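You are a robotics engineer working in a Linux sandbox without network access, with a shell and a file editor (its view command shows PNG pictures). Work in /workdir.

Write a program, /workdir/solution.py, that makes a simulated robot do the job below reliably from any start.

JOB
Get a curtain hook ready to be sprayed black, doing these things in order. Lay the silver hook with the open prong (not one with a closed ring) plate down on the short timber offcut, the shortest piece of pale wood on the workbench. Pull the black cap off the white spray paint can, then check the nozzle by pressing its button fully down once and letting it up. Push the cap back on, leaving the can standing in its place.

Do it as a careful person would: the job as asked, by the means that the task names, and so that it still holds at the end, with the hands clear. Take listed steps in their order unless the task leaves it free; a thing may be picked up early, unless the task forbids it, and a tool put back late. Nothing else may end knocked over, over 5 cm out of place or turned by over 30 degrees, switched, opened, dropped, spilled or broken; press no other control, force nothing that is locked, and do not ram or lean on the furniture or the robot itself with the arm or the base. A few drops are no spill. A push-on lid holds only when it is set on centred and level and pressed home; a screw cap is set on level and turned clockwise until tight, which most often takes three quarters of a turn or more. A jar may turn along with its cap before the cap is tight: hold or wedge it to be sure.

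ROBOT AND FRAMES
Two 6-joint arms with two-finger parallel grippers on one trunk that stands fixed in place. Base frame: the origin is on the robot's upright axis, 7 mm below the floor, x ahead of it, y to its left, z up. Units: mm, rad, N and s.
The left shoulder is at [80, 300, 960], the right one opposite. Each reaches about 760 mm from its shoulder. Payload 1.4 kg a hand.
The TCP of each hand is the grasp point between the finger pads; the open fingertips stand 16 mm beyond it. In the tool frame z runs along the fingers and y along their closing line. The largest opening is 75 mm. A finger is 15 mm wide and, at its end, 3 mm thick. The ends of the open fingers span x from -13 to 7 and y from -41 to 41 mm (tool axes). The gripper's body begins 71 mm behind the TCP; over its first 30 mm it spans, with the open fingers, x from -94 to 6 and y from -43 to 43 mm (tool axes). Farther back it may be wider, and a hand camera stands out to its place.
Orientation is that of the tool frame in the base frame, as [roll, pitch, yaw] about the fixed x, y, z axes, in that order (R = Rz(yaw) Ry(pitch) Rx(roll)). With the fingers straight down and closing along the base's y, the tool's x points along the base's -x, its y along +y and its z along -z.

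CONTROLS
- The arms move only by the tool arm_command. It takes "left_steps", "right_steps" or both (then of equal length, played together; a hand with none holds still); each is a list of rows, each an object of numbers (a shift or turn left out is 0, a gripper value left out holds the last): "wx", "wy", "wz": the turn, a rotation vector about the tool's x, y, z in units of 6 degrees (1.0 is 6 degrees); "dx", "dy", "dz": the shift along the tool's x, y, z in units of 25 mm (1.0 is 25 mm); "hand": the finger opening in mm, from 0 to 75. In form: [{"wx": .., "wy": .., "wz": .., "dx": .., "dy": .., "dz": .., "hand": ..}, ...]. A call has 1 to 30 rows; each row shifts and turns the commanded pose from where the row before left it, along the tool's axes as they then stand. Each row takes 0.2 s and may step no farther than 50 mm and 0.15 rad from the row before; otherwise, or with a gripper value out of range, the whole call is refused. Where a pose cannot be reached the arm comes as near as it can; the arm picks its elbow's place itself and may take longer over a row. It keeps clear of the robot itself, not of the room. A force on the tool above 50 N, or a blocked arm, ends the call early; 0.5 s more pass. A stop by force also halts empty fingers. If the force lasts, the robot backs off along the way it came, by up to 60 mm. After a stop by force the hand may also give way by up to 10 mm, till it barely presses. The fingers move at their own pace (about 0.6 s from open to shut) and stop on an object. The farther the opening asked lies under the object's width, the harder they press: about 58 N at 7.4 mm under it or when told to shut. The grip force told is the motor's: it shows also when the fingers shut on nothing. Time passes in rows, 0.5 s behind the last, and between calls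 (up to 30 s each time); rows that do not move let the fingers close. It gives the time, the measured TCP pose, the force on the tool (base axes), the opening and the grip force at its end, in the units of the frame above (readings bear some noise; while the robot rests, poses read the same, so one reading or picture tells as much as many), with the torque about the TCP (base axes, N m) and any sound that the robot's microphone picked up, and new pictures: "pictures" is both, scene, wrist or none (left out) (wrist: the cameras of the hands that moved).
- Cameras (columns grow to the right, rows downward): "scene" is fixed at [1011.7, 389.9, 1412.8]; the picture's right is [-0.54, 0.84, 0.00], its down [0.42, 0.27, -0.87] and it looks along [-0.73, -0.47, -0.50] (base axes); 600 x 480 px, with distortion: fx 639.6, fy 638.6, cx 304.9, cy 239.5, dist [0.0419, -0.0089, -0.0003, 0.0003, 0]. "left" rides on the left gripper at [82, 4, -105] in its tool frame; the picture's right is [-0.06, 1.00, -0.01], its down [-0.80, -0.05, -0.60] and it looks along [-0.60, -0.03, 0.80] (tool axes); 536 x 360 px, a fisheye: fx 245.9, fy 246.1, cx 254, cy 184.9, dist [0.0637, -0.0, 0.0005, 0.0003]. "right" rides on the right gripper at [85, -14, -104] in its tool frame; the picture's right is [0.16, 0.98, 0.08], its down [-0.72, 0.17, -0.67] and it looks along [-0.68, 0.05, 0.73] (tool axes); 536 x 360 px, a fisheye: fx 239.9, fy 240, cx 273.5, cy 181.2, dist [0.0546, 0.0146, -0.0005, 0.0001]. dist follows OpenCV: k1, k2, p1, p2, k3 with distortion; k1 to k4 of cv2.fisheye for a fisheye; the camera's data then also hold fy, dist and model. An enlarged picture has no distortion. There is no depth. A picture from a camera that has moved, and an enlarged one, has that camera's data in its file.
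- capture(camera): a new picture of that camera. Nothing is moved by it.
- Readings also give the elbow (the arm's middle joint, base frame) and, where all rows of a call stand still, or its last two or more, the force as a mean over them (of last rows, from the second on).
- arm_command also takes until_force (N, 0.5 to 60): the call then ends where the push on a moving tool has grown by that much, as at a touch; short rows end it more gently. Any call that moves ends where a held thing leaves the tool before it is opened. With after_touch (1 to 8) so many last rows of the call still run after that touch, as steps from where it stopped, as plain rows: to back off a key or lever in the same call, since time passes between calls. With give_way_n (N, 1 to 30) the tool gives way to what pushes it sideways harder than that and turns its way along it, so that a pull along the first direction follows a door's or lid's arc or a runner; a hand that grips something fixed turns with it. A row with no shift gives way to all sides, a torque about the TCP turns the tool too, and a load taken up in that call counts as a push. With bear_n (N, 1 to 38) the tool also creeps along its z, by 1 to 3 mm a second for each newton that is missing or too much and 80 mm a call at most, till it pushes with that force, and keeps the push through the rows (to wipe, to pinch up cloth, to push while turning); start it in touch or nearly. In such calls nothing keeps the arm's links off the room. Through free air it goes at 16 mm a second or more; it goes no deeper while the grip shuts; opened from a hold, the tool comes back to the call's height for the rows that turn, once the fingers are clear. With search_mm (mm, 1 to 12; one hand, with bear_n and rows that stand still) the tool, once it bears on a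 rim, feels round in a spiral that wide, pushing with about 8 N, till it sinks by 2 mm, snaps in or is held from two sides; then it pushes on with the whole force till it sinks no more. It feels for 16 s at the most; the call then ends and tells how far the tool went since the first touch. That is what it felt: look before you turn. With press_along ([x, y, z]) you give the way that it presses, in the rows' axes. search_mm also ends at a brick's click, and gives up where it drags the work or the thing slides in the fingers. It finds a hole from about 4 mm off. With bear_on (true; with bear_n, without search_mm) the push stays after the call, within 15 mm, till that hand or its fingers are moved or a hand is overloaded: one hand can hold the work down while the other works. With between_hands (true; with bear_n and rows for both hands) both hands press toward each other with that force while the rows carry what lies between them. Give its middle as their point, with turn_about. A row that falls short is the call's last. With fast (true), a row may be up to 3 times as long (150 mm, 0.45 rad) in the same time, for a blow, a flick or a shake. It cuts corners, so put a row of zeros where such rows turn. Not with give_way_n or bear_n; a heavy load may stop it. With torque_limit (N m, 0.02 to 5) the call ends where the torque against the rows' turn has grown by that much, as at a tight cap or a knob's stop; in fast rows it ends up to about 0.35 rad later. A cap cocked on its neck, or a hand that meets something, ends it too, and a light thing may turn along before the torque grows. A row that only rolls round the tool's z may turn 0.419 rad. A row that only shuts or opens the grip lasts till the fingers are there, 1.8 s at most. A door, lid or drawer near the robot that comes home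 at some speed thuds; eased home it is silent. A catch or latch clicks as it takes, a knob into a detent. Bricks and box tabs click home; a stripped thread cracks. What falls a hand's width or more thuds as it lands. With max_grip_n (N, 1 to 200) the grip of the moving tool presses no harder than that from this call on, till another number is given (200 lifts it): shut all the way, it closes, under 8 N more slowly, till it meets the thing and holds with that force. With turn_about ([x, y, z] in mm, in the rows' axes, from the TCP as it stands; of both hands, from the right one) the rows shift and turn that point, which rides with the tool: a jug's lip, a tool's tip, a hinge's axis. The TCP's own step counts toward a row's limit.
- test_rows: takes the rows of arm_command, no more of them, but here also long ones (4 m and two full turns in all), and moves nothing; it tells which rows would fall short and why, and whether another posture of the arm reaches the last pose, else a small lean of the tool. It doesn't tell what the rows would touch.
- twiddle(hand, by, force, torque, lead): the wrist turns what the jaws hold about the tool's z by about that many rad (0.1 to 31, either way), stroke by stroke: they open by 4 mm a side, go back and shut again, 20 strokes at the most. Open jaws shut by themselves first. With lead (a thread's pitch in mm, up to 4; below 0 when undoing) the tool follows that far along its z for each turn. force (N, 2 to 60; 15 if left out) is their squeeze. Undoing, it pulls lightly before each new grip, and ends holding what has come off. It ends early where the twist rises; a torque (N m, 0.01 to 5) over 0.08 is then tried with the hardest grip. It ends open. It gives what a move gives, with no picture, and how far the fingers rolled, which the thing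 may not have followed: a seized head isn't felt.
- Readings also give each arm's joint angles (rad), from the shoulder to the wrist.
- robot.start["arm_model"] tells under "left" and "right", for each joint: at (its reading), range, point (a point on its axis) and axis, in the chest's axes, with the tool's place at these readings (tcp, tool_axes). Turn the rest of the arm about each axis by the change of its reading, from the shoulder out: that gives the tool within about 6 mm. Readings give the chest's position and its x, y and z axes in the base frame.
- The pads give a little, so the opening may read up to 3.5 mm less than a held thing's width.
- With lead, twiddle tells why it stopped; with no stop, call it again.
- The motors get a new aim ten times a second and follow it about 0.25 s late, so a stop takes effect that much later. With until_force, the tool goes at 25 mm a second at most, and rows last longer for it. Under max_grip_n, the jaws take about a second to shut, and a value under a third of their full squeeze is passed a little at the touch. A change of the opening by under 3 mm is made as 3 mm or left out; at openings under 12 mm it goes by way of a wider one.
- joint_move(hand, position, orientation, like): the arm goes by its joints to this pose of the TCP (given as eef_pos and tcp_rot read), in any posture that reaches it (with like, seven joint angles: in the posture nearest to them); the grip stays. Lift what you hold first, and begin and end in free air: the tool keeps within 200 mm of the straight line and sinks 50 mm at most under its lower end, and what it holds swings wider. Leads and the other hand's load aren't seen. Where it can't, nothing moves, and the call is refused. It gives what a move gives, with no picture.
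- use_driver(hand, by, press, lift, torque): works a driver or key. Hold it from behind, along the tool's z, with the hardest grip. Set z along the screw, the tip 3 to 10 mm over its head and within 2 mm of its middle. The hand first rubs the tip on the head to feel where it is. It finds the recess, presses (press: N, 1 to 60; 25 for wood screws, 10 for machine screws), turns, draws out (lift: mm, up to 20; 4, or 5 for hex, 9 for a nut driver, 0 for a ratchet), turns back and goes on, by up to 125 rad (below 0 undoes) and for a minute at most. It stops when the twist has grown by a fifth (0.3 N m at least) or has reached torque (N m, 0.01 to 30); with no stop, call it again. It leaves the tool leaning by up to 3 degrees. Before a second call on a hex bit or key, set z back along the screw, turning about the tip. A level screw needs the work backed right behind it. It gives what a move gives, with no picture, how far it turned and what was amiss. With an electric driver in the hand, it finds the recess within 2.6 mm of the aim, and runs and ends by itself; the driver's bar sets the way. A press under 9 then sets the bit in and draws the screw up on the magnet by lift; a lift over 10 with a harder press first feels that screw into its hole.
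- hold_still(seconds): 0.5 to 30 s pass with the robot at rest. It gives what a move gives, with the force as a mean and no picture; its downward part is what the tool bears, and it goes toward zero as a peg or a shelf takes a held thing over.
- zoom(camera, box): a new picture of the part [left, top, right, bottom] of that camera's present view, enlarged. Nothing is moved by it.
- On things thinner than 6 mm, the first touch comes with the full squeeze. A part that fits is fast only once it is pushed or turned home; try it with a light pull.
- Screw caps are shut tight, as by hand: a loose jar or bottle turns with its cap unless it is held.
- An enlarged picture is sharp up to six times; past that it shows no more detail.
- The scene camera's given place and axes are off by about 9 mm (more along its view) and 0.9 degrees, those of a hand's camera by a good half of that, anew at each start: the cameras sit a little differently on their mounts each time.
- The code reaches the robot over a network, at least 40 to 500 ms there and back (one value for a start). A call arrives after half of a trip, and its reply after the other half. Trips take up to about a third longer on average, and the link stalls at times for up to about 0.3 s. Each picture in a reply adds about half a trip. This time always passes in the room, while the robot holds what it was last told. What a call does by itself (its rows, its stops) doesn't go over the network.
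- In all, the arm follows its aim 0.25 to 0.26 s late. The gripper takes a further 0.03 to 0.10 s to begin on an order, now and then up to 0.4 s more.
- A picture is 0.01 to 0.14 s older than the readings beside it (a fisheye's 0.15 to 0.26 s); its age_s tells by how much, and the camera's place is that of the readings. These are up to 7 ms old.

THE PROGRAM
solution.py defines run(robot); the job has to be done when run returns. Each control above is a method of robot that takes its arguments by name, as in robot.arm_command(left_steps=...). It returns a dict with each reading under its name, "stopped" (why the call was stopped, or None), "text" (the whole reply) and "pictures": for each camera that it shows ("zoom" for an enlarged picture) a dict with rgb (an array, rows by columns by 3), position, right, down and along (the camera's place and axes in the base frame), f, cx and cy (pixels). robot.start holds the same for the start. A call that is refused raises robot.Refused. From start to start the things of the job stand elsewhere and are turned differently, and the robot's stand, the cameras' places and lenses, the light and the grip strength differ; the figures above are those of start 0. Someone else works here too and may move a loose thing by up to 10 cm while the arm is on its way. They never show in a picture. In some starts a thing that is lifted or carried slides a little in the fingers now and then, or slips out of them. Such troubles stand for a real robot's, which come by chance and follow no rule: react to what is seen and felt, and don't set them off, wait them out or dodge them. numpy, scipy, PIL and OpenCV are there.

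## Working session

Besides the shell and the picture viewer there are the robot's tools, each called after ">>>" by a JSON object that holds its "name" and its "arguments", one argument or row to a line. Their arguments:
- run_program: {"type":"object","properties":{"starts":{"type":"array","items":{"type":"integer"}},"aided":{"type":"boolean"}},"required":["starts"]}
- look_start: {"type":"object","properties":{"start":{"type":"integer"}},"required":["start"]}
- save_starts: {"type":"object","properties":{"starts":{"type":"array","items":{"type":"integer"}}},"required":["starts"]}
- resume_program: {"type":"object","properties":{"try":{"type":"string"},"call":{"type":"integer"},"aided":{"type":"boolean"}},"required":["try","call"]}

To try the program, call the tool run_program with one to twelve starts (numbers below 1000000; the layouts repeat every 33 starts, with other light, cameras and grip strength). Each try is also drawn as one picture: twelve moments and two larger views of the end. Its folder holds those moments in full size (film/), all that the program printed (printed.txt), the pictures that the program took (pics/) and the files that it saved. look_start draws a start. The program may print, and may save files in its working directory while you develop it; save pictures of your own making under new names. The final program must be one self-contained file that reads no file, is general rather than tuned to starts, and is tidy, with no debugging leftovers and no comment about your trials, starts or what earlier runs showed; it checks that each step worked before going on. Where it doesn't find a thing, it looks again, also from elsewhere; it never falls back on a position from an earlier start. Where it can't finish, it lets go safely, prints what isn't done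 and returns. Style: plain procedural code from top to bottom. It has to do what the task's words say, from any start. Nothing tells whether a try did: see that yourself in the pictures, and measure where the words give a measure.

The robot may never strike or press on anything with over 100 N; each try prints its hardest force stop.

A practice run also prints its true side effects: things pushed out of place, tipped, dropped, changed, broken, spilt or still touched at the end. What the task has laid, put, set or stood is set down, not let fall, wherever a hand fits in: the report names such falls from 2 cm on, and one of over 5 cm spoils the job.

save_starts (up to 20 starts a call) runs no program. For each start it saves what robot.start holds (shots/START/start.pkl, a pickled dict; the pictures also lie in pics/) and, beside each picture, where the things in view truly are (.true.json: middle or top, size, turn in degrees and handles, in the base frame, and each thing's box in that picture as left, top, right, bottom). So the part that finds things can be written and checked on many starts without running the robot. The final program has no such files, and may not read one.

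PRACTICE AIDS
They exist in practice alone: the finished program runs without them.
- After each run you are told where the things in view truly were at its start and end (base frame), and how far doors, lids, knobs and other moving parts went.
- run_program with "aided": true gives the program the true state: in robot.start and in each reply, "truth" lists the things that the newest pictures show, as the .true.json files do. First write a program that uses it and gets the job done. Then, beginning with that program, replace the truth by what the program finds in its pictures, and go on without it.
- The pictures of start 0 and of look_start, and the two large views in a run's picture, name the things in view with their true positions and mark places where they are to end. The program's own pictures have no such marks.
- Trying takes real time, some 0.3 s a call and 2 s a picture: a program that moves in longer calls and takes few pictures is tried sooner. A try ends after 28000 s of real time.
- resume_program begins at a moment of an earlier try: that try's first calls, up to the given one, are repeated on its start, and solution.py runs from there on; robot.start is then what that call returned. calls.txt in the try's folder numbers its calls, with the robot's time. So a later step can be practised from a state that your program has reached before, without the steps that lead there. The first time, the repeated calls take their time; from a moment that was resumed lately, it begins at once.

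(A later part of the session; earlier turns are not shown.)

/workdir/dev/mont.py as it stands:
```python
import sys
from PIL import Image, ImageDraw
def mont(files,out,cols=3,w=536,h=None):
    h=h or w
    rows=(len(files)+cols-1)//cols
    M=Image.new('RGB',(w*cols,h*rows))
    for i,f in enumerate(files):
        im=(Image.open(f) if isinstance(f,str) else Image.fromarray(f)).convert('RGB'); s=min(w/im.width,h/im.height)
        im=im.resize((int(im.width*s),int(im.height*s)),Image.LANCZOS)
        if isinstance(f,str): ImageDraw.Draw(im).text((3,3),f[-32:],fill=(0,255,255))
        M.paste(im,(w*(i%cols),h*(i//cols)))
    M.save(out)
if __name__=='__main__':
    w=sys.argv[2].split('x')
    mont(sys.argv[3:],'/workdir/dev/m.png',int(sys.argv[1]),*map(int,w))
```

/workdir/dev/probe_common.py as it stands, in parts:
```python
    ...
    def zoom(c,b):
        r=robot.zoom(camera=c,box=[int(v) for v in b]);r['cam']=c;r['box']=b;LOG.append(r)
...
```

>>> {"name": "run_program", "arguments": {
  "starts": [212,213,214,215,216,217,218,219,220,221,222,223]
}}

```text
start 212: the program ran to its end; ended at 523 s after 210 calls; force stops 0; side effects: none; picture: runs/035_start212/film.png
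truly, at the start (base frame, mm): open hook middle [553.0, 155.0, 822.0], turned 125.0 degrees; timber offcut middle [443.0, 30.0, 817.0], turned -154.0 degrees; spray paint can middle [533.0, -161.0, 888.0], turned -39.0 degrees; glue bottle middle [479.0, 355.0, 886.0], turned 17.0 degrees; long driver bit middle [599.0, -286.0, 846.0], turned -121.0 degrees; spray can cap middle [533.0, -161.0, 981.0], turned -39.0 degrees; pilot bit middle [620.0, -252.0, 856.0], turned -121.0 degrees; bit block middle [620.0, -252.0, 815.0], turned -121.0 degrees; drill battery middle [691.0, -395.0, 828.0], turned -95.0 degrees; drill battery middle [703.0, -108.0, 828.0], turned -83.0 degrees; wood screw middle [633.0, -29.0, 802.0], turned 14.0 degrees; ring hook middle [644.0, 170.0, 809.0], turned -27.0 degrees; hook ring middle [654.0, 190.0, 804.0], turned to -7.0 degrees (shut -7.0, open 187.0); blue cordless drill middle [714.0, -107.0, 965.0], turned -83.0 degrees; blue drill direction switch middle [729.0, -110.0, 996.0], slid to 5.0 (shut -5.0, open 5.0); blue drill trigger middle [750.0, -103.0, 973.0], slid to -0.0 (shut 0.0, open 9.0)
truly, at the end (base frame, mm): open hook middle [437.0, 43.0, 860.0], turned 26.0 degrees; timber offcut middle [443.0, 30.0, 817.0], turned -154.0 degrees; spray paint can middle [533.0, -162.0, 888.0], turned -39.0 degrees; spray can cap middle [533.0, -162.0, 981.0], turned -9.0 degrees; glue bottle middle [479.0, 355.0, 886.0], turned 17.0 degrees; long driver bit middle [599.0, -286.0, 846.0], turned -121.0 degrees; pilot bit middle [620.0, -252.0, 856.0], turned -121.0 degrees; bit block middle [620.0, -252.0, 815.0], turned -121.0 degrees; blue drill speed switch middle [722.0, -106.0, 1074.0], slid to 0.0 (shut 0.0, open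 13.0); blue cordless drill middle [714.0, -107.0, 965.0], turned -83.0 degrees; blue drill direction switch middle [729.0, -110.0, 996.0], slid to 5.0 (shut -5.0, open 5.0); ring hook middle [644.0, 170.0, 809.0], turned -27.0 degrees; hook ring middle [654.0, 190.0, 804.0], turned to -7.0 degrees (shut -7.0, open 187.0); wood screw middle [633.0, -29.0, 802.0], turned 14.0 degrees; ring hook middle [657.0, 72.0, 809.0], turned -63.0 degrees
truly, parts that move: hook ring turns from -7 (shut) to 187 (open) degrees: -7 at the start, -7 to -7 on the way, -7 at the end; blue drill direction switch slides from -5 (shut) to 5 (open) mm: 5 at the start, 5 to 5 on the way, 5 at the end; blue drill trigger slides from 0 (shut) to 9 (open) mm: -0 at the start, -0 to -0 on the way, -0 at the end; blue drill speed switch slides from 0 (shut) to 13 (open) mm: 0 at the start, 0 to 0 on the way, 0 at the end; blue drill clutch collar turns from 0 (shut) to 300 (open) degrees: 120 at the start, 120 to 120 on the way, 120 at the end; hook ring turns from -7 (shut) to 187 (open) degrees: -7 at the start, -7 to -7 on the way, -7 at the end; hook ring turns from -7 (shut) to 187 (open) degrees: -7 at the start, -7 to -7 on the way, -7 at the end; hook ring turns from -7 (shut) to 187 (open) degrees: -7 at the start, -7 to -7 on the way, -7 at the end
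The hook lies on the offcut and the can is capped again.

start 213: the program ran to its end; ended at 406 s after 198 calls; force stops 0; side effects: none; picture: runs/035_start213/film.png
truly, at the start (base frame, mm): open hook middle [370.0, 221.0, 828.0], turned 156.0 degrees; timber offcut middle [454.0, 59.0, 824.0], turned 164.0 degrees; spray paint can middle [484.0, -88.0, 895.0], turned -69.0 degrees; ring hook middle [630.0, 258.0, 815.0], turned -126.0 degrees; spray can cap middle [484.0, -88.0, 988.0], turned -69.0 degrees; hook ring middle [648.0, 244.0, 811.0], turned to -7.0 degrees (shut -7.0, open 187.0); wood screw middle [595.0, 97.0, 808.0], turned -22.0 degrees; ring hook middle [659.0, 160.0, 815.0], turned -111.0 degrees; pilot bit middle [702.0, -194.0, 863.0], turned -56.0 degrees; bit block middle [702.0, -194.0, 822.0], turned -56.0 degrees; hook ring middle [680.0, 152.0, 811.0], turned to -7.0 degrees (shut -7.0, open 187.0); long driver bit middle [724.0, -228.0, 853.0], turned -56.0 degrees; drill battery middle [731.0, -367.0, 835.0], turned -100.0 degrees; wood screw middle [645.0, 59.0, 808.0], turned 99.0 degrees; ring hook middle [755.0, 280.0, 815.0], turned -94.0 degrees; hook ring middle [777.0, 279.0, 811.0], turned to -7.0 degrees (shut -7.0, open 187.0)
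truly, at the end (base frame, mm): open hook middle [452.0, 59.0, 866.0], turned 165.0 degrees; timber offcut middle [454.0, 59.0, 824.0], turned 164.0 degrees; spray paint can middle [485.0, -89.0, 895.0], turned -69.0 degrees; spray can cap middle [485.0, -89.0, 988.0], turned -64.0 degrees; wood screw middle [595.0, 97.0, 808.0], turned -22.0 degrees; ring hook middle [630.0, 258.0, 815.0], turned -126.0 degrees; hook ring middle [648.0, 244.0, 811.0], turned to -7.0 degrees (shut -7.0, open 187.0); ring hook middle [659.0, 160.0, 815.0], turned -111.0 degrees; wood screw middle [645.0, 59.0, 808.0], turned 99.0 degrees; blue cordless drill middle [718.0, -17.0, 972.0], turned -79.0 degrees; blue drill speed switch middle [725.0, -16.0, 1081.0], slid to 0.0 (shut 0.0, open 13.0); pilot bit middle [702.0, -194.0, 863.0], turned -56.0 degrees; hook ring middle [680.0, 152.0, 811.0], turned to -7.0 degrees (shut -7.0, open 187.0); blue drill direction switch middle [733.0, -19.0, 1003.0], slid to 5.0 (shut -5.0, open 5.0); bit block middle [702.0, -194.0, 822.0], turned -56.0 degrees
truly, parts that move: hook ring turns from -7 (shut) to 187 (open) degrees: -7 at the start, -7 to -7 on the way, -7 at the end; hook ring turns from -7 (shut) to 187 (open) degrees: -7 at the start, -7 to -7 on the way, -7 at the end; hook ring turns from -7 (shut) to 187 (open) degrees: -7 at the start, -7 to -7 on the way, -7 at the end; blue drill speed switch slides from 0 (shut) to 13 (open) mm: 0 at the start, 0 to 0 on the way, 0 at the end; hook ring turns from -7 (shut) to 187 (open) degrees: -7 at the start, -7 to -7 on the way, -7 at the end; blue drill direction switch slides from -5 (shut) to 5 (open) mm: 5 at the start, 5 to 5 on the way, 5 at the end; hook ring turns from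 -7 (shut) to 187 (open) degrees: -7 at the start, -7 to -7 on the way, -7 at the end; blue drill clutch collar turns from 0 (shut) to 300 (open) degrees: 120 at the start, 120 to 120 on the way, 120 at the end
The hook lies on the offcut and the can is capped again.

start 214: the simulator could not run this start; take another

start 215: the program ran to its end; ended at 440 s after 201 calls; force stops 0; side effects: none; picture: runs/035_start215/film.png
truly, at the start (base frame, mm): open hook middle [532.0, 280.0, 816.0], turned 6.0 degrees; timber offcut middle [468.0, 4.0, 812.0], turned -180.0 degrees; spray paint can middle [454.0, -130.0, 883.0], turned -141.0 degrees; spray can cap middle [454.0, -130.0, 976.0], turned -141.0 degrees; ring hook middle [639.0, 253.0, 803.0], turned -77.0 degrees; hook ring middle [660.0, 258.0, 799.0], turned to -7.0 degrees (shut -7.0, open 187.0); ring hook middle [662.0, 161.0, 803.0], turned -78.0 degrees; pilot bit middle [680.0, -175.0, 851.0], turned -65.0 degrees; wood screw middle [594.0, 73.0, 796.0], turned 24.0 degrees; long driver bit middle [697.0, -211.0, 841.0], turned -65.0 degrees; bit block middle [680.0, -175.0, 810.0], turned -65.0 degrees; hook ring middle [684.0, 166.0, 799.0], turned to -7.0 degrees (shut -7.0, open 187.0); ring hook middle [754.0, 283.0, 803.0], turned -40.0 degrees; drill battery middle [760.0, -315.0, 823.0], turned -122.0 degrees; wood screw middle [695.0, 77.0, 796.0], turned 155.0 degrees; hook ring middle [768.0, 300.0, 799.0], turned to -7.0 degrees (shut -7.0, open 187.0)
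truly, at the end (base frame, mm): open hook middle [465.0, 3.0, 854.0], turned 0.0 degrees; timber offcut middle [468.0, 4.0, 812.0], turned -180.0 degrees; spray paint can middle [455.0, -131.0, 883.0], turned -142.0 degrees; spray can cap middle [455.0, -131.0, 976.0], turned -160.0 degrees; wood screw middle [594.0, 73.0, 796.0], turned 24.0 degrees; ring hook middle [639.0, 253.0, 803.0], turned -77.0 degrees; pilot bit middle [680.0, -175.0, 851.0], turned -65.0 degrees; blue drill speed switch middle [729.0, -22.0, 1069.0], slid to 0.0 (shut 0.0, open 13.0); ring hook middle [662.0, 161.0, 803.0], turned -78.0 degrees; blue cordless drill middle [721.0, -24.0, 960.0], turned -79.0 degrees; hook ring middle [660.0, 258.0, 799.0], turned to -7.0 degrees (shut -7.0, open 187.0); bit block middle [680.0, -175.0, 810.0], turned -65.0 degrees; long driver bit middle [697.0, -211.0, 841.0], turned -65.0 degrees; hook ring middle [684.0, 166.0, 799.0], turned to -7.0 degrees (shut -7.0, open 187.0); blue drill direction switch middle [736.0, -26.0, 991.0], slid to 5.0 (shut -5.0, open 5.0)
truly, parts that move: hook ring turns from -7 (shut) to 187 (open) degrees: -7 at the start, -7 to -7 on the way, -7 at the end; hook ring turns from -7 (shut) to 187 (open) degrees: -7 at the start, -7 to -7 on the way, -7 at the end; hook ring turns from -7 (shut) to 187 (open) degrees: -7 at the start, -7 to -7 on the way, -7 at the end; blue drill direction switch slides from -5 (shut) to 5 (open) mm: 5 at the start, 5 to 5 on the way, 5 at the end; blue drill speed switch slides from 0 (shut) to 13 (open) mm: 0 at the start, 0 to 0 on the way, 0 at the end; hook ring turns from -7 (shut) to 187 (open) degrees: -7 at the start, -7 to -7 on the way, -7 at the end; blue drill trigger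 slides from 0 (shut) to 9 (open) mm: -0 at the start, -0 to -0 on the way, -0 at the end; hook ring turns from -7 (shut) to 187 (open) degrees: -7 at the start, -7 to -7 on the way, -7 at the end
The hook lies on the offcut and the can is capped again.

start 216: the program ran to its end; ended at 436 s after 202 calls; force stops 0; side effects: none; picture: runs/035_start216/film.png
truly, at the start (base frame, mm): open hook middle [551.0, 229.0, 829.0], turned 3.0 degrees; timber offcut middle [533.0, 91.0, 825.0], turned -165.0 degrees; spray paint can middle [441.0, -105.0, 895.0], turned 84.0 degrees; glue bottle middle [561.0, -358.0, 893.0], turned -80.0 degrees; spray can cap middle [441.0, -105.0, 989.0], turned 84.0 degrees; ring hook middle [683.0, 250.0, 816.0], turned -84.0 degrees; hook ring middle [705.0, 252.0, 811.0], turned to -7.0 degrees (shut -7.0, open 187.0); pilot bit middle [734.0, -213.0, 863.0], turned -56.0 degrees; bit block middle [734.0, -213.0, 823.0], turned -56.0 degrees; ring hook middle [709.0, 146.0, 816.0], turned -156.0 degrees; long driver bit middle [757.0, -246.0, 853.0], turned -56.0 degrees; hook ring middle [718.0, 126.0, 811.0], turned to -7.0 degrees (shut -7.0, open 187.0); wood screw middle [697.0, 78.0, 809.0], turned 52.0 degrees; drill battery middle [788.0, -344.0, 835.0], turned -63.0 degrees; wood screw middle [759.0, 104.0, 809.0], turned 118.0 degrees; ring hook middle [817.0, 266.0, 816.0], turned -85.0 degrees
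truly, at the end (base frame, mm): open hook middle [530.0, 91.0, 867.0], turned 15.0 degrees; timber offcut middle [533.0, 91.0, 825.0], turned -165.0 degrees; spray paint can middle [443.0, -105.0, 895.0], turned 84.0 degrees; spray can cap middle [443.0, -105.0, 989.0], turned 53.0 degrees; glue bottle middle [561.0, -358.0, 893.0], turned -80.0 degrees; ring hook middle [683.0, 250.0, 816.0], turned -84.0 degrees; blue cordless drill middle [752.0, -33.0, 972.0], turned -84.0 degrees; hook ring middle [705.0, 252.0, 811.0], turned to -7.0 degrees (shut -7.0, open 187.0); blue drill speed switch middle [759.0, -32.0, 1081.0], slid to 0.0 (shut 0.0, open 13.0)
truly, parts that move: hook ring turns from -7 (shut) to 187 (open) degrees: -7 at the start, -7 to -7 on the way, -7 at the end; hook ring turns from -7 (shut) to 187 (open) degrees: -7 at the start, -7 to -7 on the way, -7 at the end; blue drill speed switch slides from 0 (shut) to 13 (open) mm: 0 at the start, 0 to 0 on the way, 0 at the end; blue drill direction switch slides from -5 (shut) to 5 (open) mm: 5 at the start, 5 to 5 on the way, 5 at the end; hook ring turns from -7 (shut) to 187 (open) degrees: -7 at the start, -7 to -7 on the way, -7 at the end; hook ring turns from -7 (shut) to 187 (open) degrees: -7 at the start, -7 to -7 on the way, -7 at the end; hook ring turns from -7 (shut) to 187 (open) degrees: -7 at the start, -7 to -7 on the way, -7 at the end; blue drill lamp switch slides from 0 (shut) to 13 (open) mm: 0 at the start, 0 to 0 on the way, 0 at the end
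The hook lies on the offcut and the can is capped again.

start 217: the program ran to its end; ended at 466 s after 218 calls; force stops 0; side effects: none; picture: runs/035_start217/film.png
truly, at the start (base frame, mm): open hook middle [638.0, 117.0, 823.0], turned -80.0 degrees; timber offcut middle [500.0, 90.0, 819.0], turned 93.0 degrees; spray paint can middle [513.0, -97.0, 890.0], turned -169.0 degrees; glue bottle middle [464.0, 332.0, 888.0], turned 99.0 degrees; long driver bit middle [630.0, -334.0, 848.0], turned -144.0 degrees; spray can cap middle [513.0, -97.0, 983.0], turned -169.0 degrees; pilot bit middle [662.0, -310.0, 858.0], turned -144.0 degrees; bit block middle [662.0, -310.0, 817.0], turned -144.0 degrees; drill battery middle [734.0, -121.0, 830.0], turned -89.0 degrees; wood screw middle [645.0, -10.0, 803.0], turned 55.0 degrees; blue cordless drill middle [745.0, -121.0, 967.0], turned -89.0 degrees; drill battery middle [780.0, -427.0, 830.0], turned -96.0 degrees; blue drill direction switch middle [759.0, -125.0, 998.0], slid to 5.0 (shut -5.0, open 5.0); blue drill lamp switch middle [776.0, -114.0, 881.0], slid to 0.0 (shut 0.0, open 13.0); wood screw middle [713.0, -32.0, 803.0], turned 144.0 degrees; blue drill trigger middle [781.0, -120.0, 975.0], slid to -0.0 (shut 0.0, open 9.0)
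truly, at the end (base frame, mm): open hook middle [505.0, 86.0, 861.0], turned -87.0 degrees; timber offcut middle [500.0, 90.0, 819.0], turned 93.0 degrees; spray paint can middle [513.0, -99.0, 890.0], turned -169.0 degrees; spray can cap middle [513.0, -99.0, 983.0], turned 175.0 degrees; glue bottle middle [464.0, 332.0, 888.0], turned 99.0 degrees; long driver bit middle [630.0, -334.0, 848.0], turned -144.0 degrees; pilot bit middle [662.0, -310.0, 858.0], turned -144.0 degrees; blue drill speed switch middle [752.0, -120.0, 1076.0], slid to 0.0 (shut 0.0, open 13.0); blue cordless drill middle [745.0, -121.0, 967.0], turned -89.0 degrees; bit block middle [662.0, -310.0, 817.0], turned -144.0 degrees; blue drill direction switch middle [759.0, -125.0, 998.0], slid to 5.0 (shut -5.0, open 5.0)
truly, parts that move: blue drill direction switch slides from -5 (shut) to 5 (open) mm: 5 at the start, 5 to 5 on the way, 5 at the end; blue drill lamp switch slides from 0 (shut) to 13 (open) mm: 0 at the start, 0 to 0 on the way, 0 at the end; blue drill trigger slides from 0 (shut) to 9 (open) mm: -0 at the start, -0 to -0 on the way, -0 at the end; blue drill speed switch slides from 0 (shut) to 13 (open) mm: 0 at the start, 0 to 0 on the way, 0 at the end; hook ring turns from -7 (shut) to 187 (open) degrees: -7 at the start, -7 to -7 on the way, -7 at the end; hook ring turns from -7 (shut) to 187 (open) degrees: -7 at the start, -7 to -7 on the way, -7 at the end; hook ring turns from -7 (shut) to 187 (open) degrees: -7 at the start, -7 to -7 on the way, -7 at the end; hook ring turns from -7 (shut) to 187 (open) degrees: -7 at the start, -7 to -7 on the way, -7 at the end
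The hook lies on the offcut and the can is capped again.

start 218: the program ran to its end; ended at 413 s after 201 calls; force stops 0; side effects: none; picture: runs/035_start218/film.png
truly, at the start (base frame, mm): open hook middle [513.0, 267.0, 823.0], turned -122.0 degrees; timber offcut middle [498.0, 43.0, 818.0], turned -175.0 degrees; spray paint can middle [413.0, -103.0, 889.0], turned -91.0 degrees; pilot bit middle [607.0, -254.0, 857.0], turned -73.0 degrees; spray can cap middle [413.0, -103.0, 982.0], turned -91.0 degrees; bit block middle [607.0, -254.0, 816.0], turned -73.0 degrees; long driver bit middle [618.0, -292.0, 847.0], turned -73.0 degrees; glue bottle middle [556.0, -120.0, 887.0], turned 105.0 degrees; ring hook middle [660.0, 201.0, 810.0], turned -84.0 degrees; hook ring middle [682.0, 203.0, 805.0], turned to -7.0 degrees (shut -7.0, open 187.0); ring hook middle [673.0, 97.0, 810.0], turned -162.0 degrees; drill battery middle [755.0, -371.0, 829.0], turned -62.0 degrees; drill battery middle [697.0, -85.0, 829.0], turned -86.0 degrees; hook ring middle [680.0, 76.0, 805.0], turned to -7.0 degrees (shut -7.0, open 187.0); blue cordless drill middle [707.0, -84.0, 966.0], turned -86.0 degrees; blue drill direction switch middle [722.0, -88.0, 997.0], slid to 5.0 (shut -5.0, open 5.0)
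truly, at the end (base frame, mm): open hook middle [496.0, 42.0, 861.0], turned -176.0 degrees; timber offcut middle [498.0, 43.0, 818.0], turned -175.0 degrees; spray paint can middle [413.0, -103.0, 889.0], turned -91.0 degrees; spray can cap middle [413.0, -103.0, 982.0], turned -42.0 degrees; glue bottle middle [556.0, -120.0, 887.0], turned 105.0 degrees; pilot bit middle [607.0, -254.0, 857.0], turned -73.0 degrees; bit block middle [607.0, -254.0, 816.0], turned -73.0 degrees; long driver bit middle [618.0, -292.0, 847.0], turned -73.0 degrees; blue drill speed switch middle [715.0, -83.0, 1075.0], slid to 0.0 (shut 0.0, open 13.0); blue cordless drill middle [707.0, -84.0, 966.0], turned -86.0 degrees; blue drill direction switch middle [722.0, -88.0, 997.0], slid to 5.0 (shut -5.0, open 5.0); blue drill trigger middle [744.0, -81.0, 974.0], slid to -0.0 (shut 0.0, open 9.0); ring hook middle [660.0, 201.0, 810.0], turned -84.0 degrees; drill battery middle [697.0, -85.0, 829.0], turned -86.0 degrees; hook ring middle [682.0, 203.0, 805.0], turned to -7.0 degrees (shut -7.0, open 187.0); ring hook middle [673.0, 97.0, 810.0], turned -162.0 degrees
truly, parts that move: hook ring turns from -7 (shut) to 187 (open) degrees: -7 at the start, -7 to -7 on the way, -7 at the end; hook ring turns from -7 (shut) to 187 (open) degrees: -7 at the start, -7 to -7 on the way, -7 at the end; blue drill direction switch slides from -5 (shut) to 5 (open) mm: 5 at the start, 5 to 5 on the way, 5 at the end; hook ring turns from -7 (shut) to 187 (open) degrees: -7 at the start, -7 to -7 on the way, -7 at the end; blue drill trigger slides from 0 (shut) to 9 (open) mm: -0 at the start, -0 to -0 on the way, -0 at the end; blue drill speed switch slides from 0 (shut) to 13 (open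) mm: 0 at the start, 0 to 0 on the way, 0 at the end; blue drill clutch collar turns from 0 (shut) to 300 (open) degrees: 120 at the start, 120 to 120 on the way, 120 at the end; hook ring turns from -7 (shut) to 187 (open) degrees: -7 at the start, -7 to -7 on the way, -7 at the end
The hook lies on the offcut and the can is capped again.

start 219: the program ran to its end; ended at 464 s after 199 calls; force stops 0; side effects: none; picture: runs/035_start219/film.png
truly, at the start (base frame, mm): open hook middle [510.0, 352.0, 816.0], turned 165.0 degrees; timber offcut middle [512.0, 148.0, 812.0], turned -26.0 degrees; spray paint can middle [489.0, -118.0, 882.0], turned -136.0 degrees; spray can cap middle [489.0, -118.0, 976.0], turned -136.0 degrees; long driver bit middle [665.0, -179.0, 840.0], turned -125.0 degrees; pilot bit middle [688.0, -146.0, 850.0], turned -125.0 degrees; bit block middle [688.0, -146.0, 810.0], turned -125.0 degrees; two-by-four middle [656.0, 665.0, 812.0], turned -82.0 degrees; drill battery middle [840.0, -257.0, 822.0], turned -42.0 degrees
truly, at the end (base frame, mm): open hook middle [511.0, 148.0, 854.0], turned 154.0 degrees; timber offcut middle [512.0, 148.0, 812.0], turned -26.0 degrees; spray paint can middle [489.0, -118.0, 882.0], turned -137.0 degrees; spray can cap middle [489.0, -118.0, 976.0], turned 179.0 degrees; long driver bit middle [665.0, -179.0, 840.0], turned -125.0 degrees; pilot bit middle [688.0, -146.0, 850.0], turned -125.0 degrees; wood screw middle [652.0, 106.0, 796.0], turned 45.0 degrees; ring hook middle [689.0, 294.0, 803.0], turned -40.0 degrees; bit block middle [688.0, -146.0, 810.0], turned -125.0 degrees
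truly, parts that move: hook ring turns from -7 (shut) to 187 (open) degrees: -7 at the start, -7 to -7 on the way, -7 at the end; hook ring turns from -7 (shut) to 187 (open) degrees: -7 at the start, -7 to -7 on the way, -7 at the end; blue drill speed switch slides from 0 (shut) to 13 (open) mm: 0 at the start, 0 to 0 on the way, 0 at the end; blue drill direction switch slides from -5 (shut) to 5 (open) mm: 5 at the start, 5 to 5 on the way, 5 at the end; hook ring turns from -7 (shut) to 187 (open) degrees: -7 at the start, -7 to -7 on the way, -7 at the end; hook ring turns from -7 (shut) to 187 (open) degrees: -7 at the start, -7 to -7 on the way, -7 at the end; hook ring turns from -7 (shut) to 187 (open) degrees: -7 at the start, -7 to -7 on the way, -7 at the end; blue drill clutch collar turns from 0 (shut) to 300 (open) degrees: 120 at the start, 120 to 120 on the way, 120 at the end
The hook lies on the offcut and the can is capped again.

start 220: the program ran to its end; ended at 422 s after 205 calls; force stops 0; side effects: none; picture: runs/035_start220/film.png
truly, at the start (base frame, mm): open hook middle [589.0, 161.0, 826.0], turned 179.0 degrees; timber offcut middle [513.0, 24.0, 822.0], turned 9.0 degrees; spray paint can middle [460.0, -170.0, 892.0], turned -88.0 degrees; spray can cap middle [460.0, -170.0, 986.0], turned -88.0 degrees; glue bottle middle [633.0, -203.0, 890.0], turned 165.0 degrees; long driver bit middle [684.0, -329.0, 850.0], turned -133.0 degrees; pilot bit middle [711.0, -300.0, 860.0], turned -133.0 degrees; bit block middle [711.0, -300.0, 820.0], turned -133.0 degrees; drill battery middle [718.0, -436.0, 833.0], turned -100.0 degrees; ring hook middle [726.0, 186.0, 813.0], turned -47.0 degrees;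 hook ring middle [742.0, 201.0, 809.0], turned to -7.0 degrees (shut -7.0, open 187.0); wood screw middle [675.0, -31.0, 806.0], turned 68.0 degrees; ring hook middle [736.0, 92.0, 813.0], turned -160.0 degrees; drill battery middle [764.0, -100.0, 833.0], turned -85.0 degrees; hook ring middle [743.0, 71.0, 809.0], turned to -7.0 degrees (shut -7.0, open 187.0); two-by-four middle [741.0, 555.0, 822.0], turned -90.0 degrees
truly, at the end (base frame, mm): open hook middle [512.0, 23.0, 864.0], turned -171.0 degrees; timber offcut middle [513.0, 24.0, 822.0], turned 9.0 degrees; spray paint can middle [460.0, -171.0, 892.0], turned -88.0 degrees; spray can cap middle [460.0, -171.0, 986.0], turned -102.0 degrees; glue bottle middle [633.0, -203.0, 890.0], turned 165.0 degrees; long driver bit middle [684.0, -329.0, 850.0], turned -133.0 degrees
truly, parts that move: hook ring turns from -7 (shut) to 187 (open) degrees: -7 at the start, -7 to -7 on the way, -7 at the end; hook ring turns from -7 (shut) to 187 (open) degrees: -7 at the start, -7 to -7 on the way, -7 at the end; hook ring turns from -7 (shut) to 187 (open) degrees: -7 at the start, -7 to -7 on the way, -7 at the end; blue drill direction switch slides from -5 (shut) to 5 (open) mm: 5 at the start, 5 to 5 on the way, 5 at the end; blue drill speed switch slides from 0 (shut) to 13 (open) mm: 0 at the start, 0 to 0 on the way, 0 at the end; hook ring turns from -7 (shut) to 187 (open) degrees: -7 at the start, -7 to -7 on the way, -7 at the end; hook ring turns from -7 (shut) to 187 (open) degrees: -7 at the start, -7 to -7 on the way, -7 at the end; blue drill lamp switch slides from 0 (shut) to 13 (open) mm: 0 at the start, 0 to 0 on the way, 0 at the end
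The hook lies on the offcut and the can is capped again.

start 221: the program ran to its end; ended at 387 s after 202 calls; force stops 0; side effects: none; picture: runs/035_start221/film.png
truly, at the start (base frame, mm): open hook middle [596.0, 135.0, 828.0], turned 162.0 degrees; timber offcut middle [571.0, -17.0, 823.0], turned 11.0 degrees; spray paint can middle [444.0, -123.0, 894.0], turned 32.0 degrees; glue bottle middle [546.0, -389.0, 892.0], turned 147.0 degrees; spray can cap middle [444.0, -123.0, 987.0], turned 32.0 degrees; long driver bit middle [727.0, -317.0, 852.0], turned -134.0 degrees; ring hook middle [716.0, 177.0, 815.0], turned -86.0 degrees; pilot bit middle [755.0, -288.0, 862.0], turned -134.0 degrees; bit block middle [755.0, -288.0, 821.0], turned -134.0 degrees; hook ring middle [738.0, 178.0, 810.0], turned to -7.0 degrees (shut -7.0, open 187.0); ring hook middle [727.0, 87.0, 815.0], turned -145.0 degrees; two-by-four middle [723.0, 543.0, 823.0], turned -88.0 degrees; drill battery middle [762.0, -110.0, 834.0], turned -83.0 degrees; hook ring middle [740.0, 69.0, 810.0], turned to -7.0 degrees (shut -7.0, open 187.0); wood screw middle [704.0, -17.0, 808.0], turned 25.0 degrees; blue cordless drill middle [773.0, -109.0, 971.0], turned -83.0 degrees
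truly, at the end (base frame, mm): open hook middle [568.0, -15.0, 866.0], turned 171.0 degrees; timber offcut middle [571.0, -17.0, 823.0], turned 11.0 degrees; spray paint can middle [449.0, -122.0, 894.0], turned 32.0 degrees; spray can cap middle [449.0, -122.0, 987.0], turned -2.0 degrees; glue bottle middle [546.0, -389.0, 892.0], turned 147.0 degrees
truly, parts that move: hook ring turns from -7 (shut) to 187 (open) degrees: -7 at the start, -7 to -7 on the way, -7 at the end; hook ring turns from -7 (shut) to 187 (open) degrees: -7 at the start, -7 to -7 on the way, -7 at the end; hook ring turns from -7 (shut) to 187 (open) degrees: -7 at the start, -7 to -7 on the way, -7 at the end; blue drill direction switch slides from -5 (shut) to 5 (open) mm: 5 at the start, 5 to 5 on the way, 5 at the end; blue drill speed switch slides from 0 (shut) to 13 (open) mm: 0 at the start, 0 to 0 on the way, 0 at the end; hook ring turns from -7 (shut) to 187 (open) degrees: -7 at the start, -7 to -7 on the way, -7 at the end; hook ring turns from -7 (shut) to 187 (open) degrees: -7 at the start, -7 to -7 on the way, -7 at the end; blue drill lamp switch slides from 0 (shut) to 13 (open) mm: 0 at the start, 0 to 0 on the way, 0 at the end
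The hook lies on the offcut and the can is capped again.

start 222: the program ran to its end; ended at 532 s after 260 calls; force stops 0; side effects: none; picture: runs/035_start222/film.png
truly, at the start (base frame, mm): open hook middle [439.0, 318.0, 827.0], turned 172.0 degrees; timber offcut middle [558.0, 199.0, 823.0], turned 162.0 degrees; spray paint can middle [461.0, -46.0, 893.0], turned -91.0 degrees; glue bottle middle [496.0, 450.0, 891.0], turned 120.0 degrees; spray can cap middle [461.0, -46.0, 987.0], turned -91.0 degrees; ring hook middle [713.0, 284.0, 814.0], turned -124.0 degrees; hook ring middle [731.0, 272.0, 810.0], turned to -7.0 degrees (shut -7.0, open 187.0); pilot bit middle [702.0, -146.0, 861.0], turned -62.0 degrees; bit block middle [702.0, -146.0, 821.0], turned -62.0 degrees; long driver bit middle [721.0, -181.0, 851.0], turned -62.0 degrees; wood screw middle [680.0, 108.0, 807.0], turned -1.0 degrees; ring hook middle [726.0, 194.0, 814.0], turned -122.0 degrees; drill battery middle [757.0, -320.0, 834.0], turned -113.0 degrees; hook ring middle [745.0, 182.0, 810.0], turned to -7.0 degrees (shut -7.0, open 187.0); wood screw middle [757.0, 86.0, 807.0], turned 134.0 degrees; ring hook middle [831.0, 299.0, 814.0], turned -39.0 degrees
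truly, at the end (base frame, mm): open hook middle [561.0, 198.0, 865.0], turned 162.0 degrees; timber offcut middle [558.0, 199.0, 823.0], turned 162.0 degrees; spray paint can middle [461.0, -45.0, 893.0], turned -92.0 degrees; spray can cap middle [461.0, -45.0, 987.0], turned -58.0 degrees; glue bottle middle [496.0, 450.0, 891.0], turned 120.0 degrees; ring hook middle [713.0, 284.0, 814.0], turned -124.0 degrees; pilot bit middle [702.0, -146.0, 861.0], turned -62.0 degrees; hook ring middle [731.0, 272.0, 810.0], turned to -7.0 degrees (shut -7.0, open 187.0)
truly, parts that move: hook ring turns from -7 (shut) to 187 (open) degrees: -7 at the start, -7 to -7 on the way, -7 at the end; hook ring turns from -7 (shut) to 187 (open) degrees: -7 at the start, -7 to -7 on the way, -7 at the end; blue drill speed switch slides from 0 (shut) to 13 (open) mm: 0 at the start, 0 to 0 on the way, 0 at the end; blue drill direction switch slides from -5 (shut) to 5 (open) mm: 5 at the start, 5 to 5 on the way, 5 at the end; hook ring turns from -7 (shut) to 187 (open) degrees: -7 at the start, -7 to -7 on the way, -7 at the end; hook ring turns from -7 (shut) to 187 (open) degrees: -7 at the start, -7 to -7 on the way, -7 at the end; blue drill lamp switch slides from 0 (shut) to 13 (open) mm: 0 at the start, 0 to 0 on the way, 0 at the end; blue drill clutch collar turns from 0 (shut) to 300 (open) degrees: 120 at the start, 120 to 120 on the way, 120 at the end
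Trouble: the hook is not where it should be.
The hook lies on the offcut and the can is capped again.

start 223: the program ran to its end; ended at 515 s after 206 calls; force stops 0; side effects: none; picture: runs/035_start223/film.png
truly, at the start (base frame, mm): open hook middle [570.0, 144.0, 820.0], turned -117.0 degrees; timber offcut middle [489.0, -13.0, 816.0], turned 2.0 degrees; spray paint can middle [416.0, -127.0, 887.0], turned 31.0 degrees; glue bottle middle [544.0, -423.0, 885.0], turned 23.0 degrees; spray can cap middle [416.0, -127.0, 980.0], turned 31.0 degrees; pilot bit middle [618.0, -284.0, 855.0], turned -91.0 degrees; long driver bit middle [618.0, -324.0, 845.0], turned -91.0 degrees; bit block middle [618.0, -284.0, 814.0], turned -91.0 degrees; ring hook middle [672.0, 196.0, 807.0], turned -34.0 degrees; hook ring middle [684.0, 214.0, 803.0], turned to -7.0 degrees (shut -7.0, open 187.0); drill battery middle [717.0, -376.0, 827.0], turned -52.0 degrees; ring hook middle [660.0, 99.0, 807.0], turned -118.0 degrees; hook ring middle [680.0, 89.0, 803.0], turned to -7.0 degrees (shut -7.0, open 187.0); drill battery middle [693.0, -88.0, 827.0], turned -88.0 degrees; wood screw middle [620.0, 22.0, 800.0], turned -3.0 degrees; blue cordless drill middle [704.0, -87.0, 964.0], turned -88.0 degrees
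truly, at the end (base frame, mm): open hook middle [491.0, -13.0, 858.0], turned -178.0 degrees; timber offcut middle [489.0, -13.0, 816.0], turned 2.0 degrees; spray paint can middle [417.0, -129.0, 887.0], turned 33.0 degrees; spray can cap middle [417.0, -129.0, 980.0], turned 22.0 degrees; glue bottle middle [544.0, -423.0, 885.0], turned 23.0 degrees; pilot bit middle [618.0, -284.0, 855.0], turned -91.0 degrees; blue drill speed switch middle [711.0, -87.0, 1073.0], slid to 0.0 (shut 0.0, open 13.0); blue cordless drill middle [704.0, -87.0, 964.0], turned -88.0 degrees; long driver bit middle [618.0, -324.0, 845.0], turned -91.0 degrees; bit block middle [618.0, -284.0, 814.0], turned -91.0 degrees; blue drill direction switch middle [718.0, -92.0, 995.0], slid to 5.0 (shut -5.0, open 5.0); blue drill trigger middle [740.0, -86.0, 972.0], slid to -0.0 (shut 0.0, open 9.0); ring hook middle [660.0, 99.0, 807.0], turned -118.0 degrees; ring hook middle [672.0, 196.0, 807.0], turned -34.0 degrees; drill battery middle [693.0, -88.0, 827.0], turned -88.0 degrees
truly, parts that move: hook ring turns from -7 (shut) to 187 (open) degrees: -7 at the start, -7 to -7 on the way, -7 at the end; hook ring turns from -7 (shut) to 187 (open) degrees: -7 at the start, -7 to -7 on the way, -7 at the end; blue drill direction switch slides from -5 (shut) to 5 (open) mm: 5 at the start, 5 to 5 on the way, 5 at the end; hook ring turns from -7 (shut) to 187 (open) degrees: -7 at the start, -7 to -7 on the way, -7 at the end; blue drill trigger slides from 0 (shut) to 9 (open) mm: -0 at the start, -0 to -0 on the way, -0 at the end; blue drill speed switch slides from 0 (shut) to 13 (open) mm: 0 at the start, 0 to 0 on the way, 0 at the end; blue drill clutch collar turns from 0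 (shut) to 300 (open) degrees: 120 at the start, 120 to 120 on the way, 120 at the end; hook ring turns from -7 (shut) to 187 (open) degrees: -7 at the start, -7 to -7 on the way, -7 at the end
The hook lies on the offcut and the can is capped again.
```

```bash
cd /workdir; ls runs | grep 035 | tr '\n' ' '; ls runs/035_start214 2>&1 | head; python3 - <<'E'
import glob,sys
sys.path.insert(0,'dev')
from mont import mont
F=[]
for s in (212,213,215,216,217,218,219,220,221,222,223):
    z=sorted(glob.glob(f'runs/035_start{s}/pics/*.png'))
    F+=z[-2:]
mont(F,'dev/m.png',6,220)
z=sorted(glob.glob('runs/035_start212/pics/*zoom.png'))
mont(z[4:22],'dev/m2.png',6,220)
E
```

```text
035_start212 035_start213 035_start215 035_start216 035_start217 035_start218 035_start219 035_start220 035_start221 035_start222 035_start223 ls: cannot access 'runs/035_start214': No such file or directory
```

View /workdir/dev/m.png

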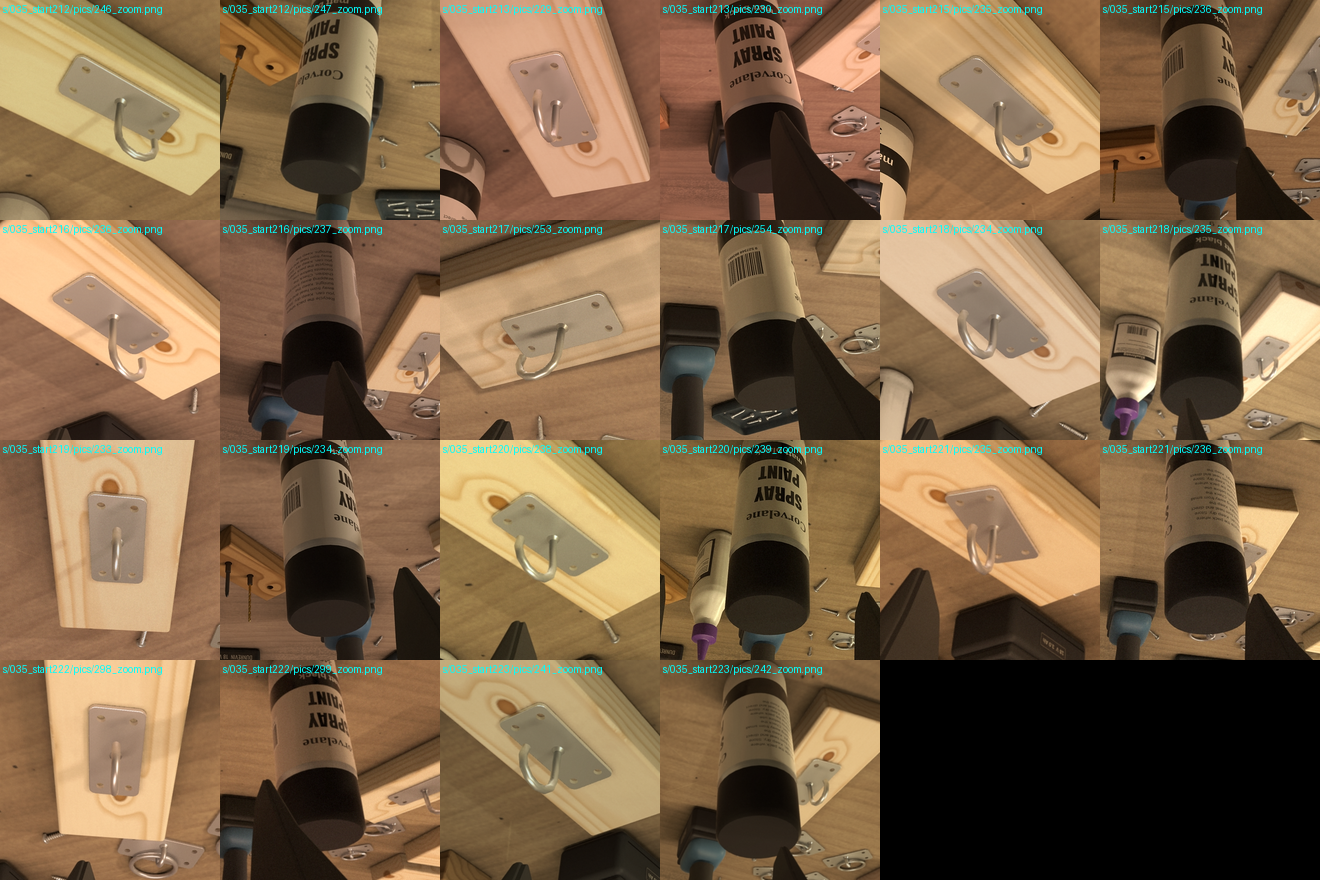

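View /workdir/dev/m2.png

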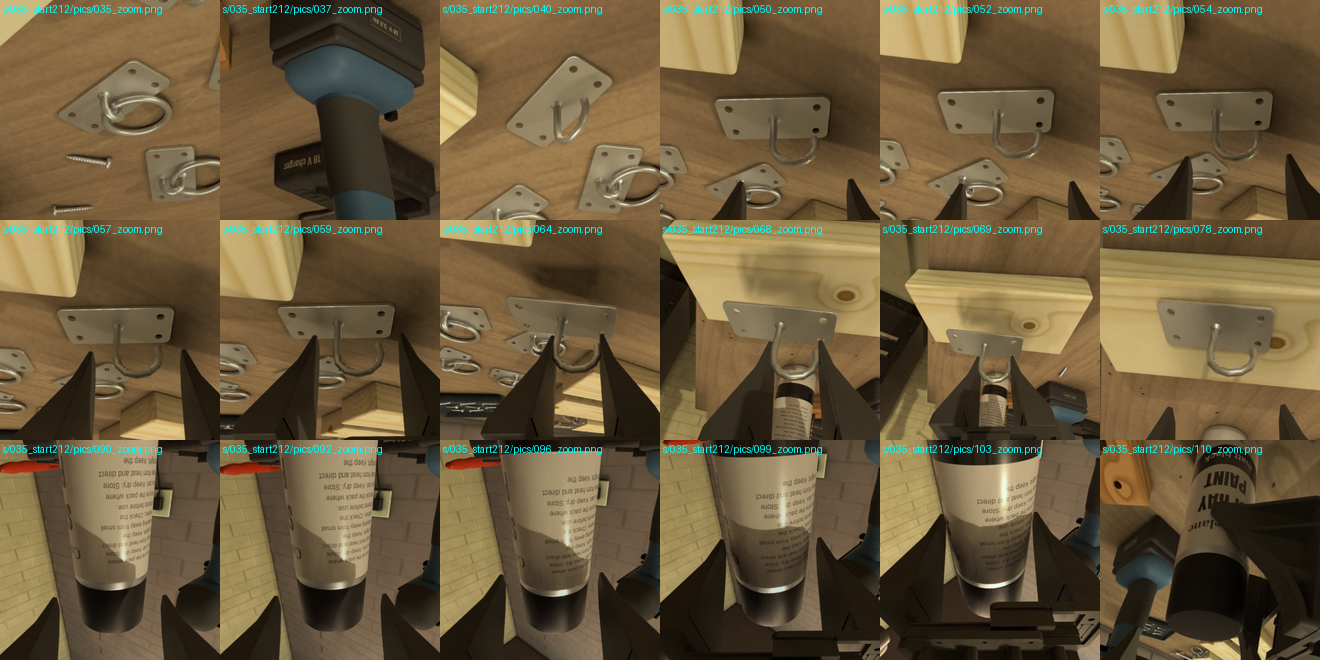

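>>> {"name": "save_starts", "arguments": {
  "starts": [214]
}}

```text
start 214: the simulator could not run this start; take another
```

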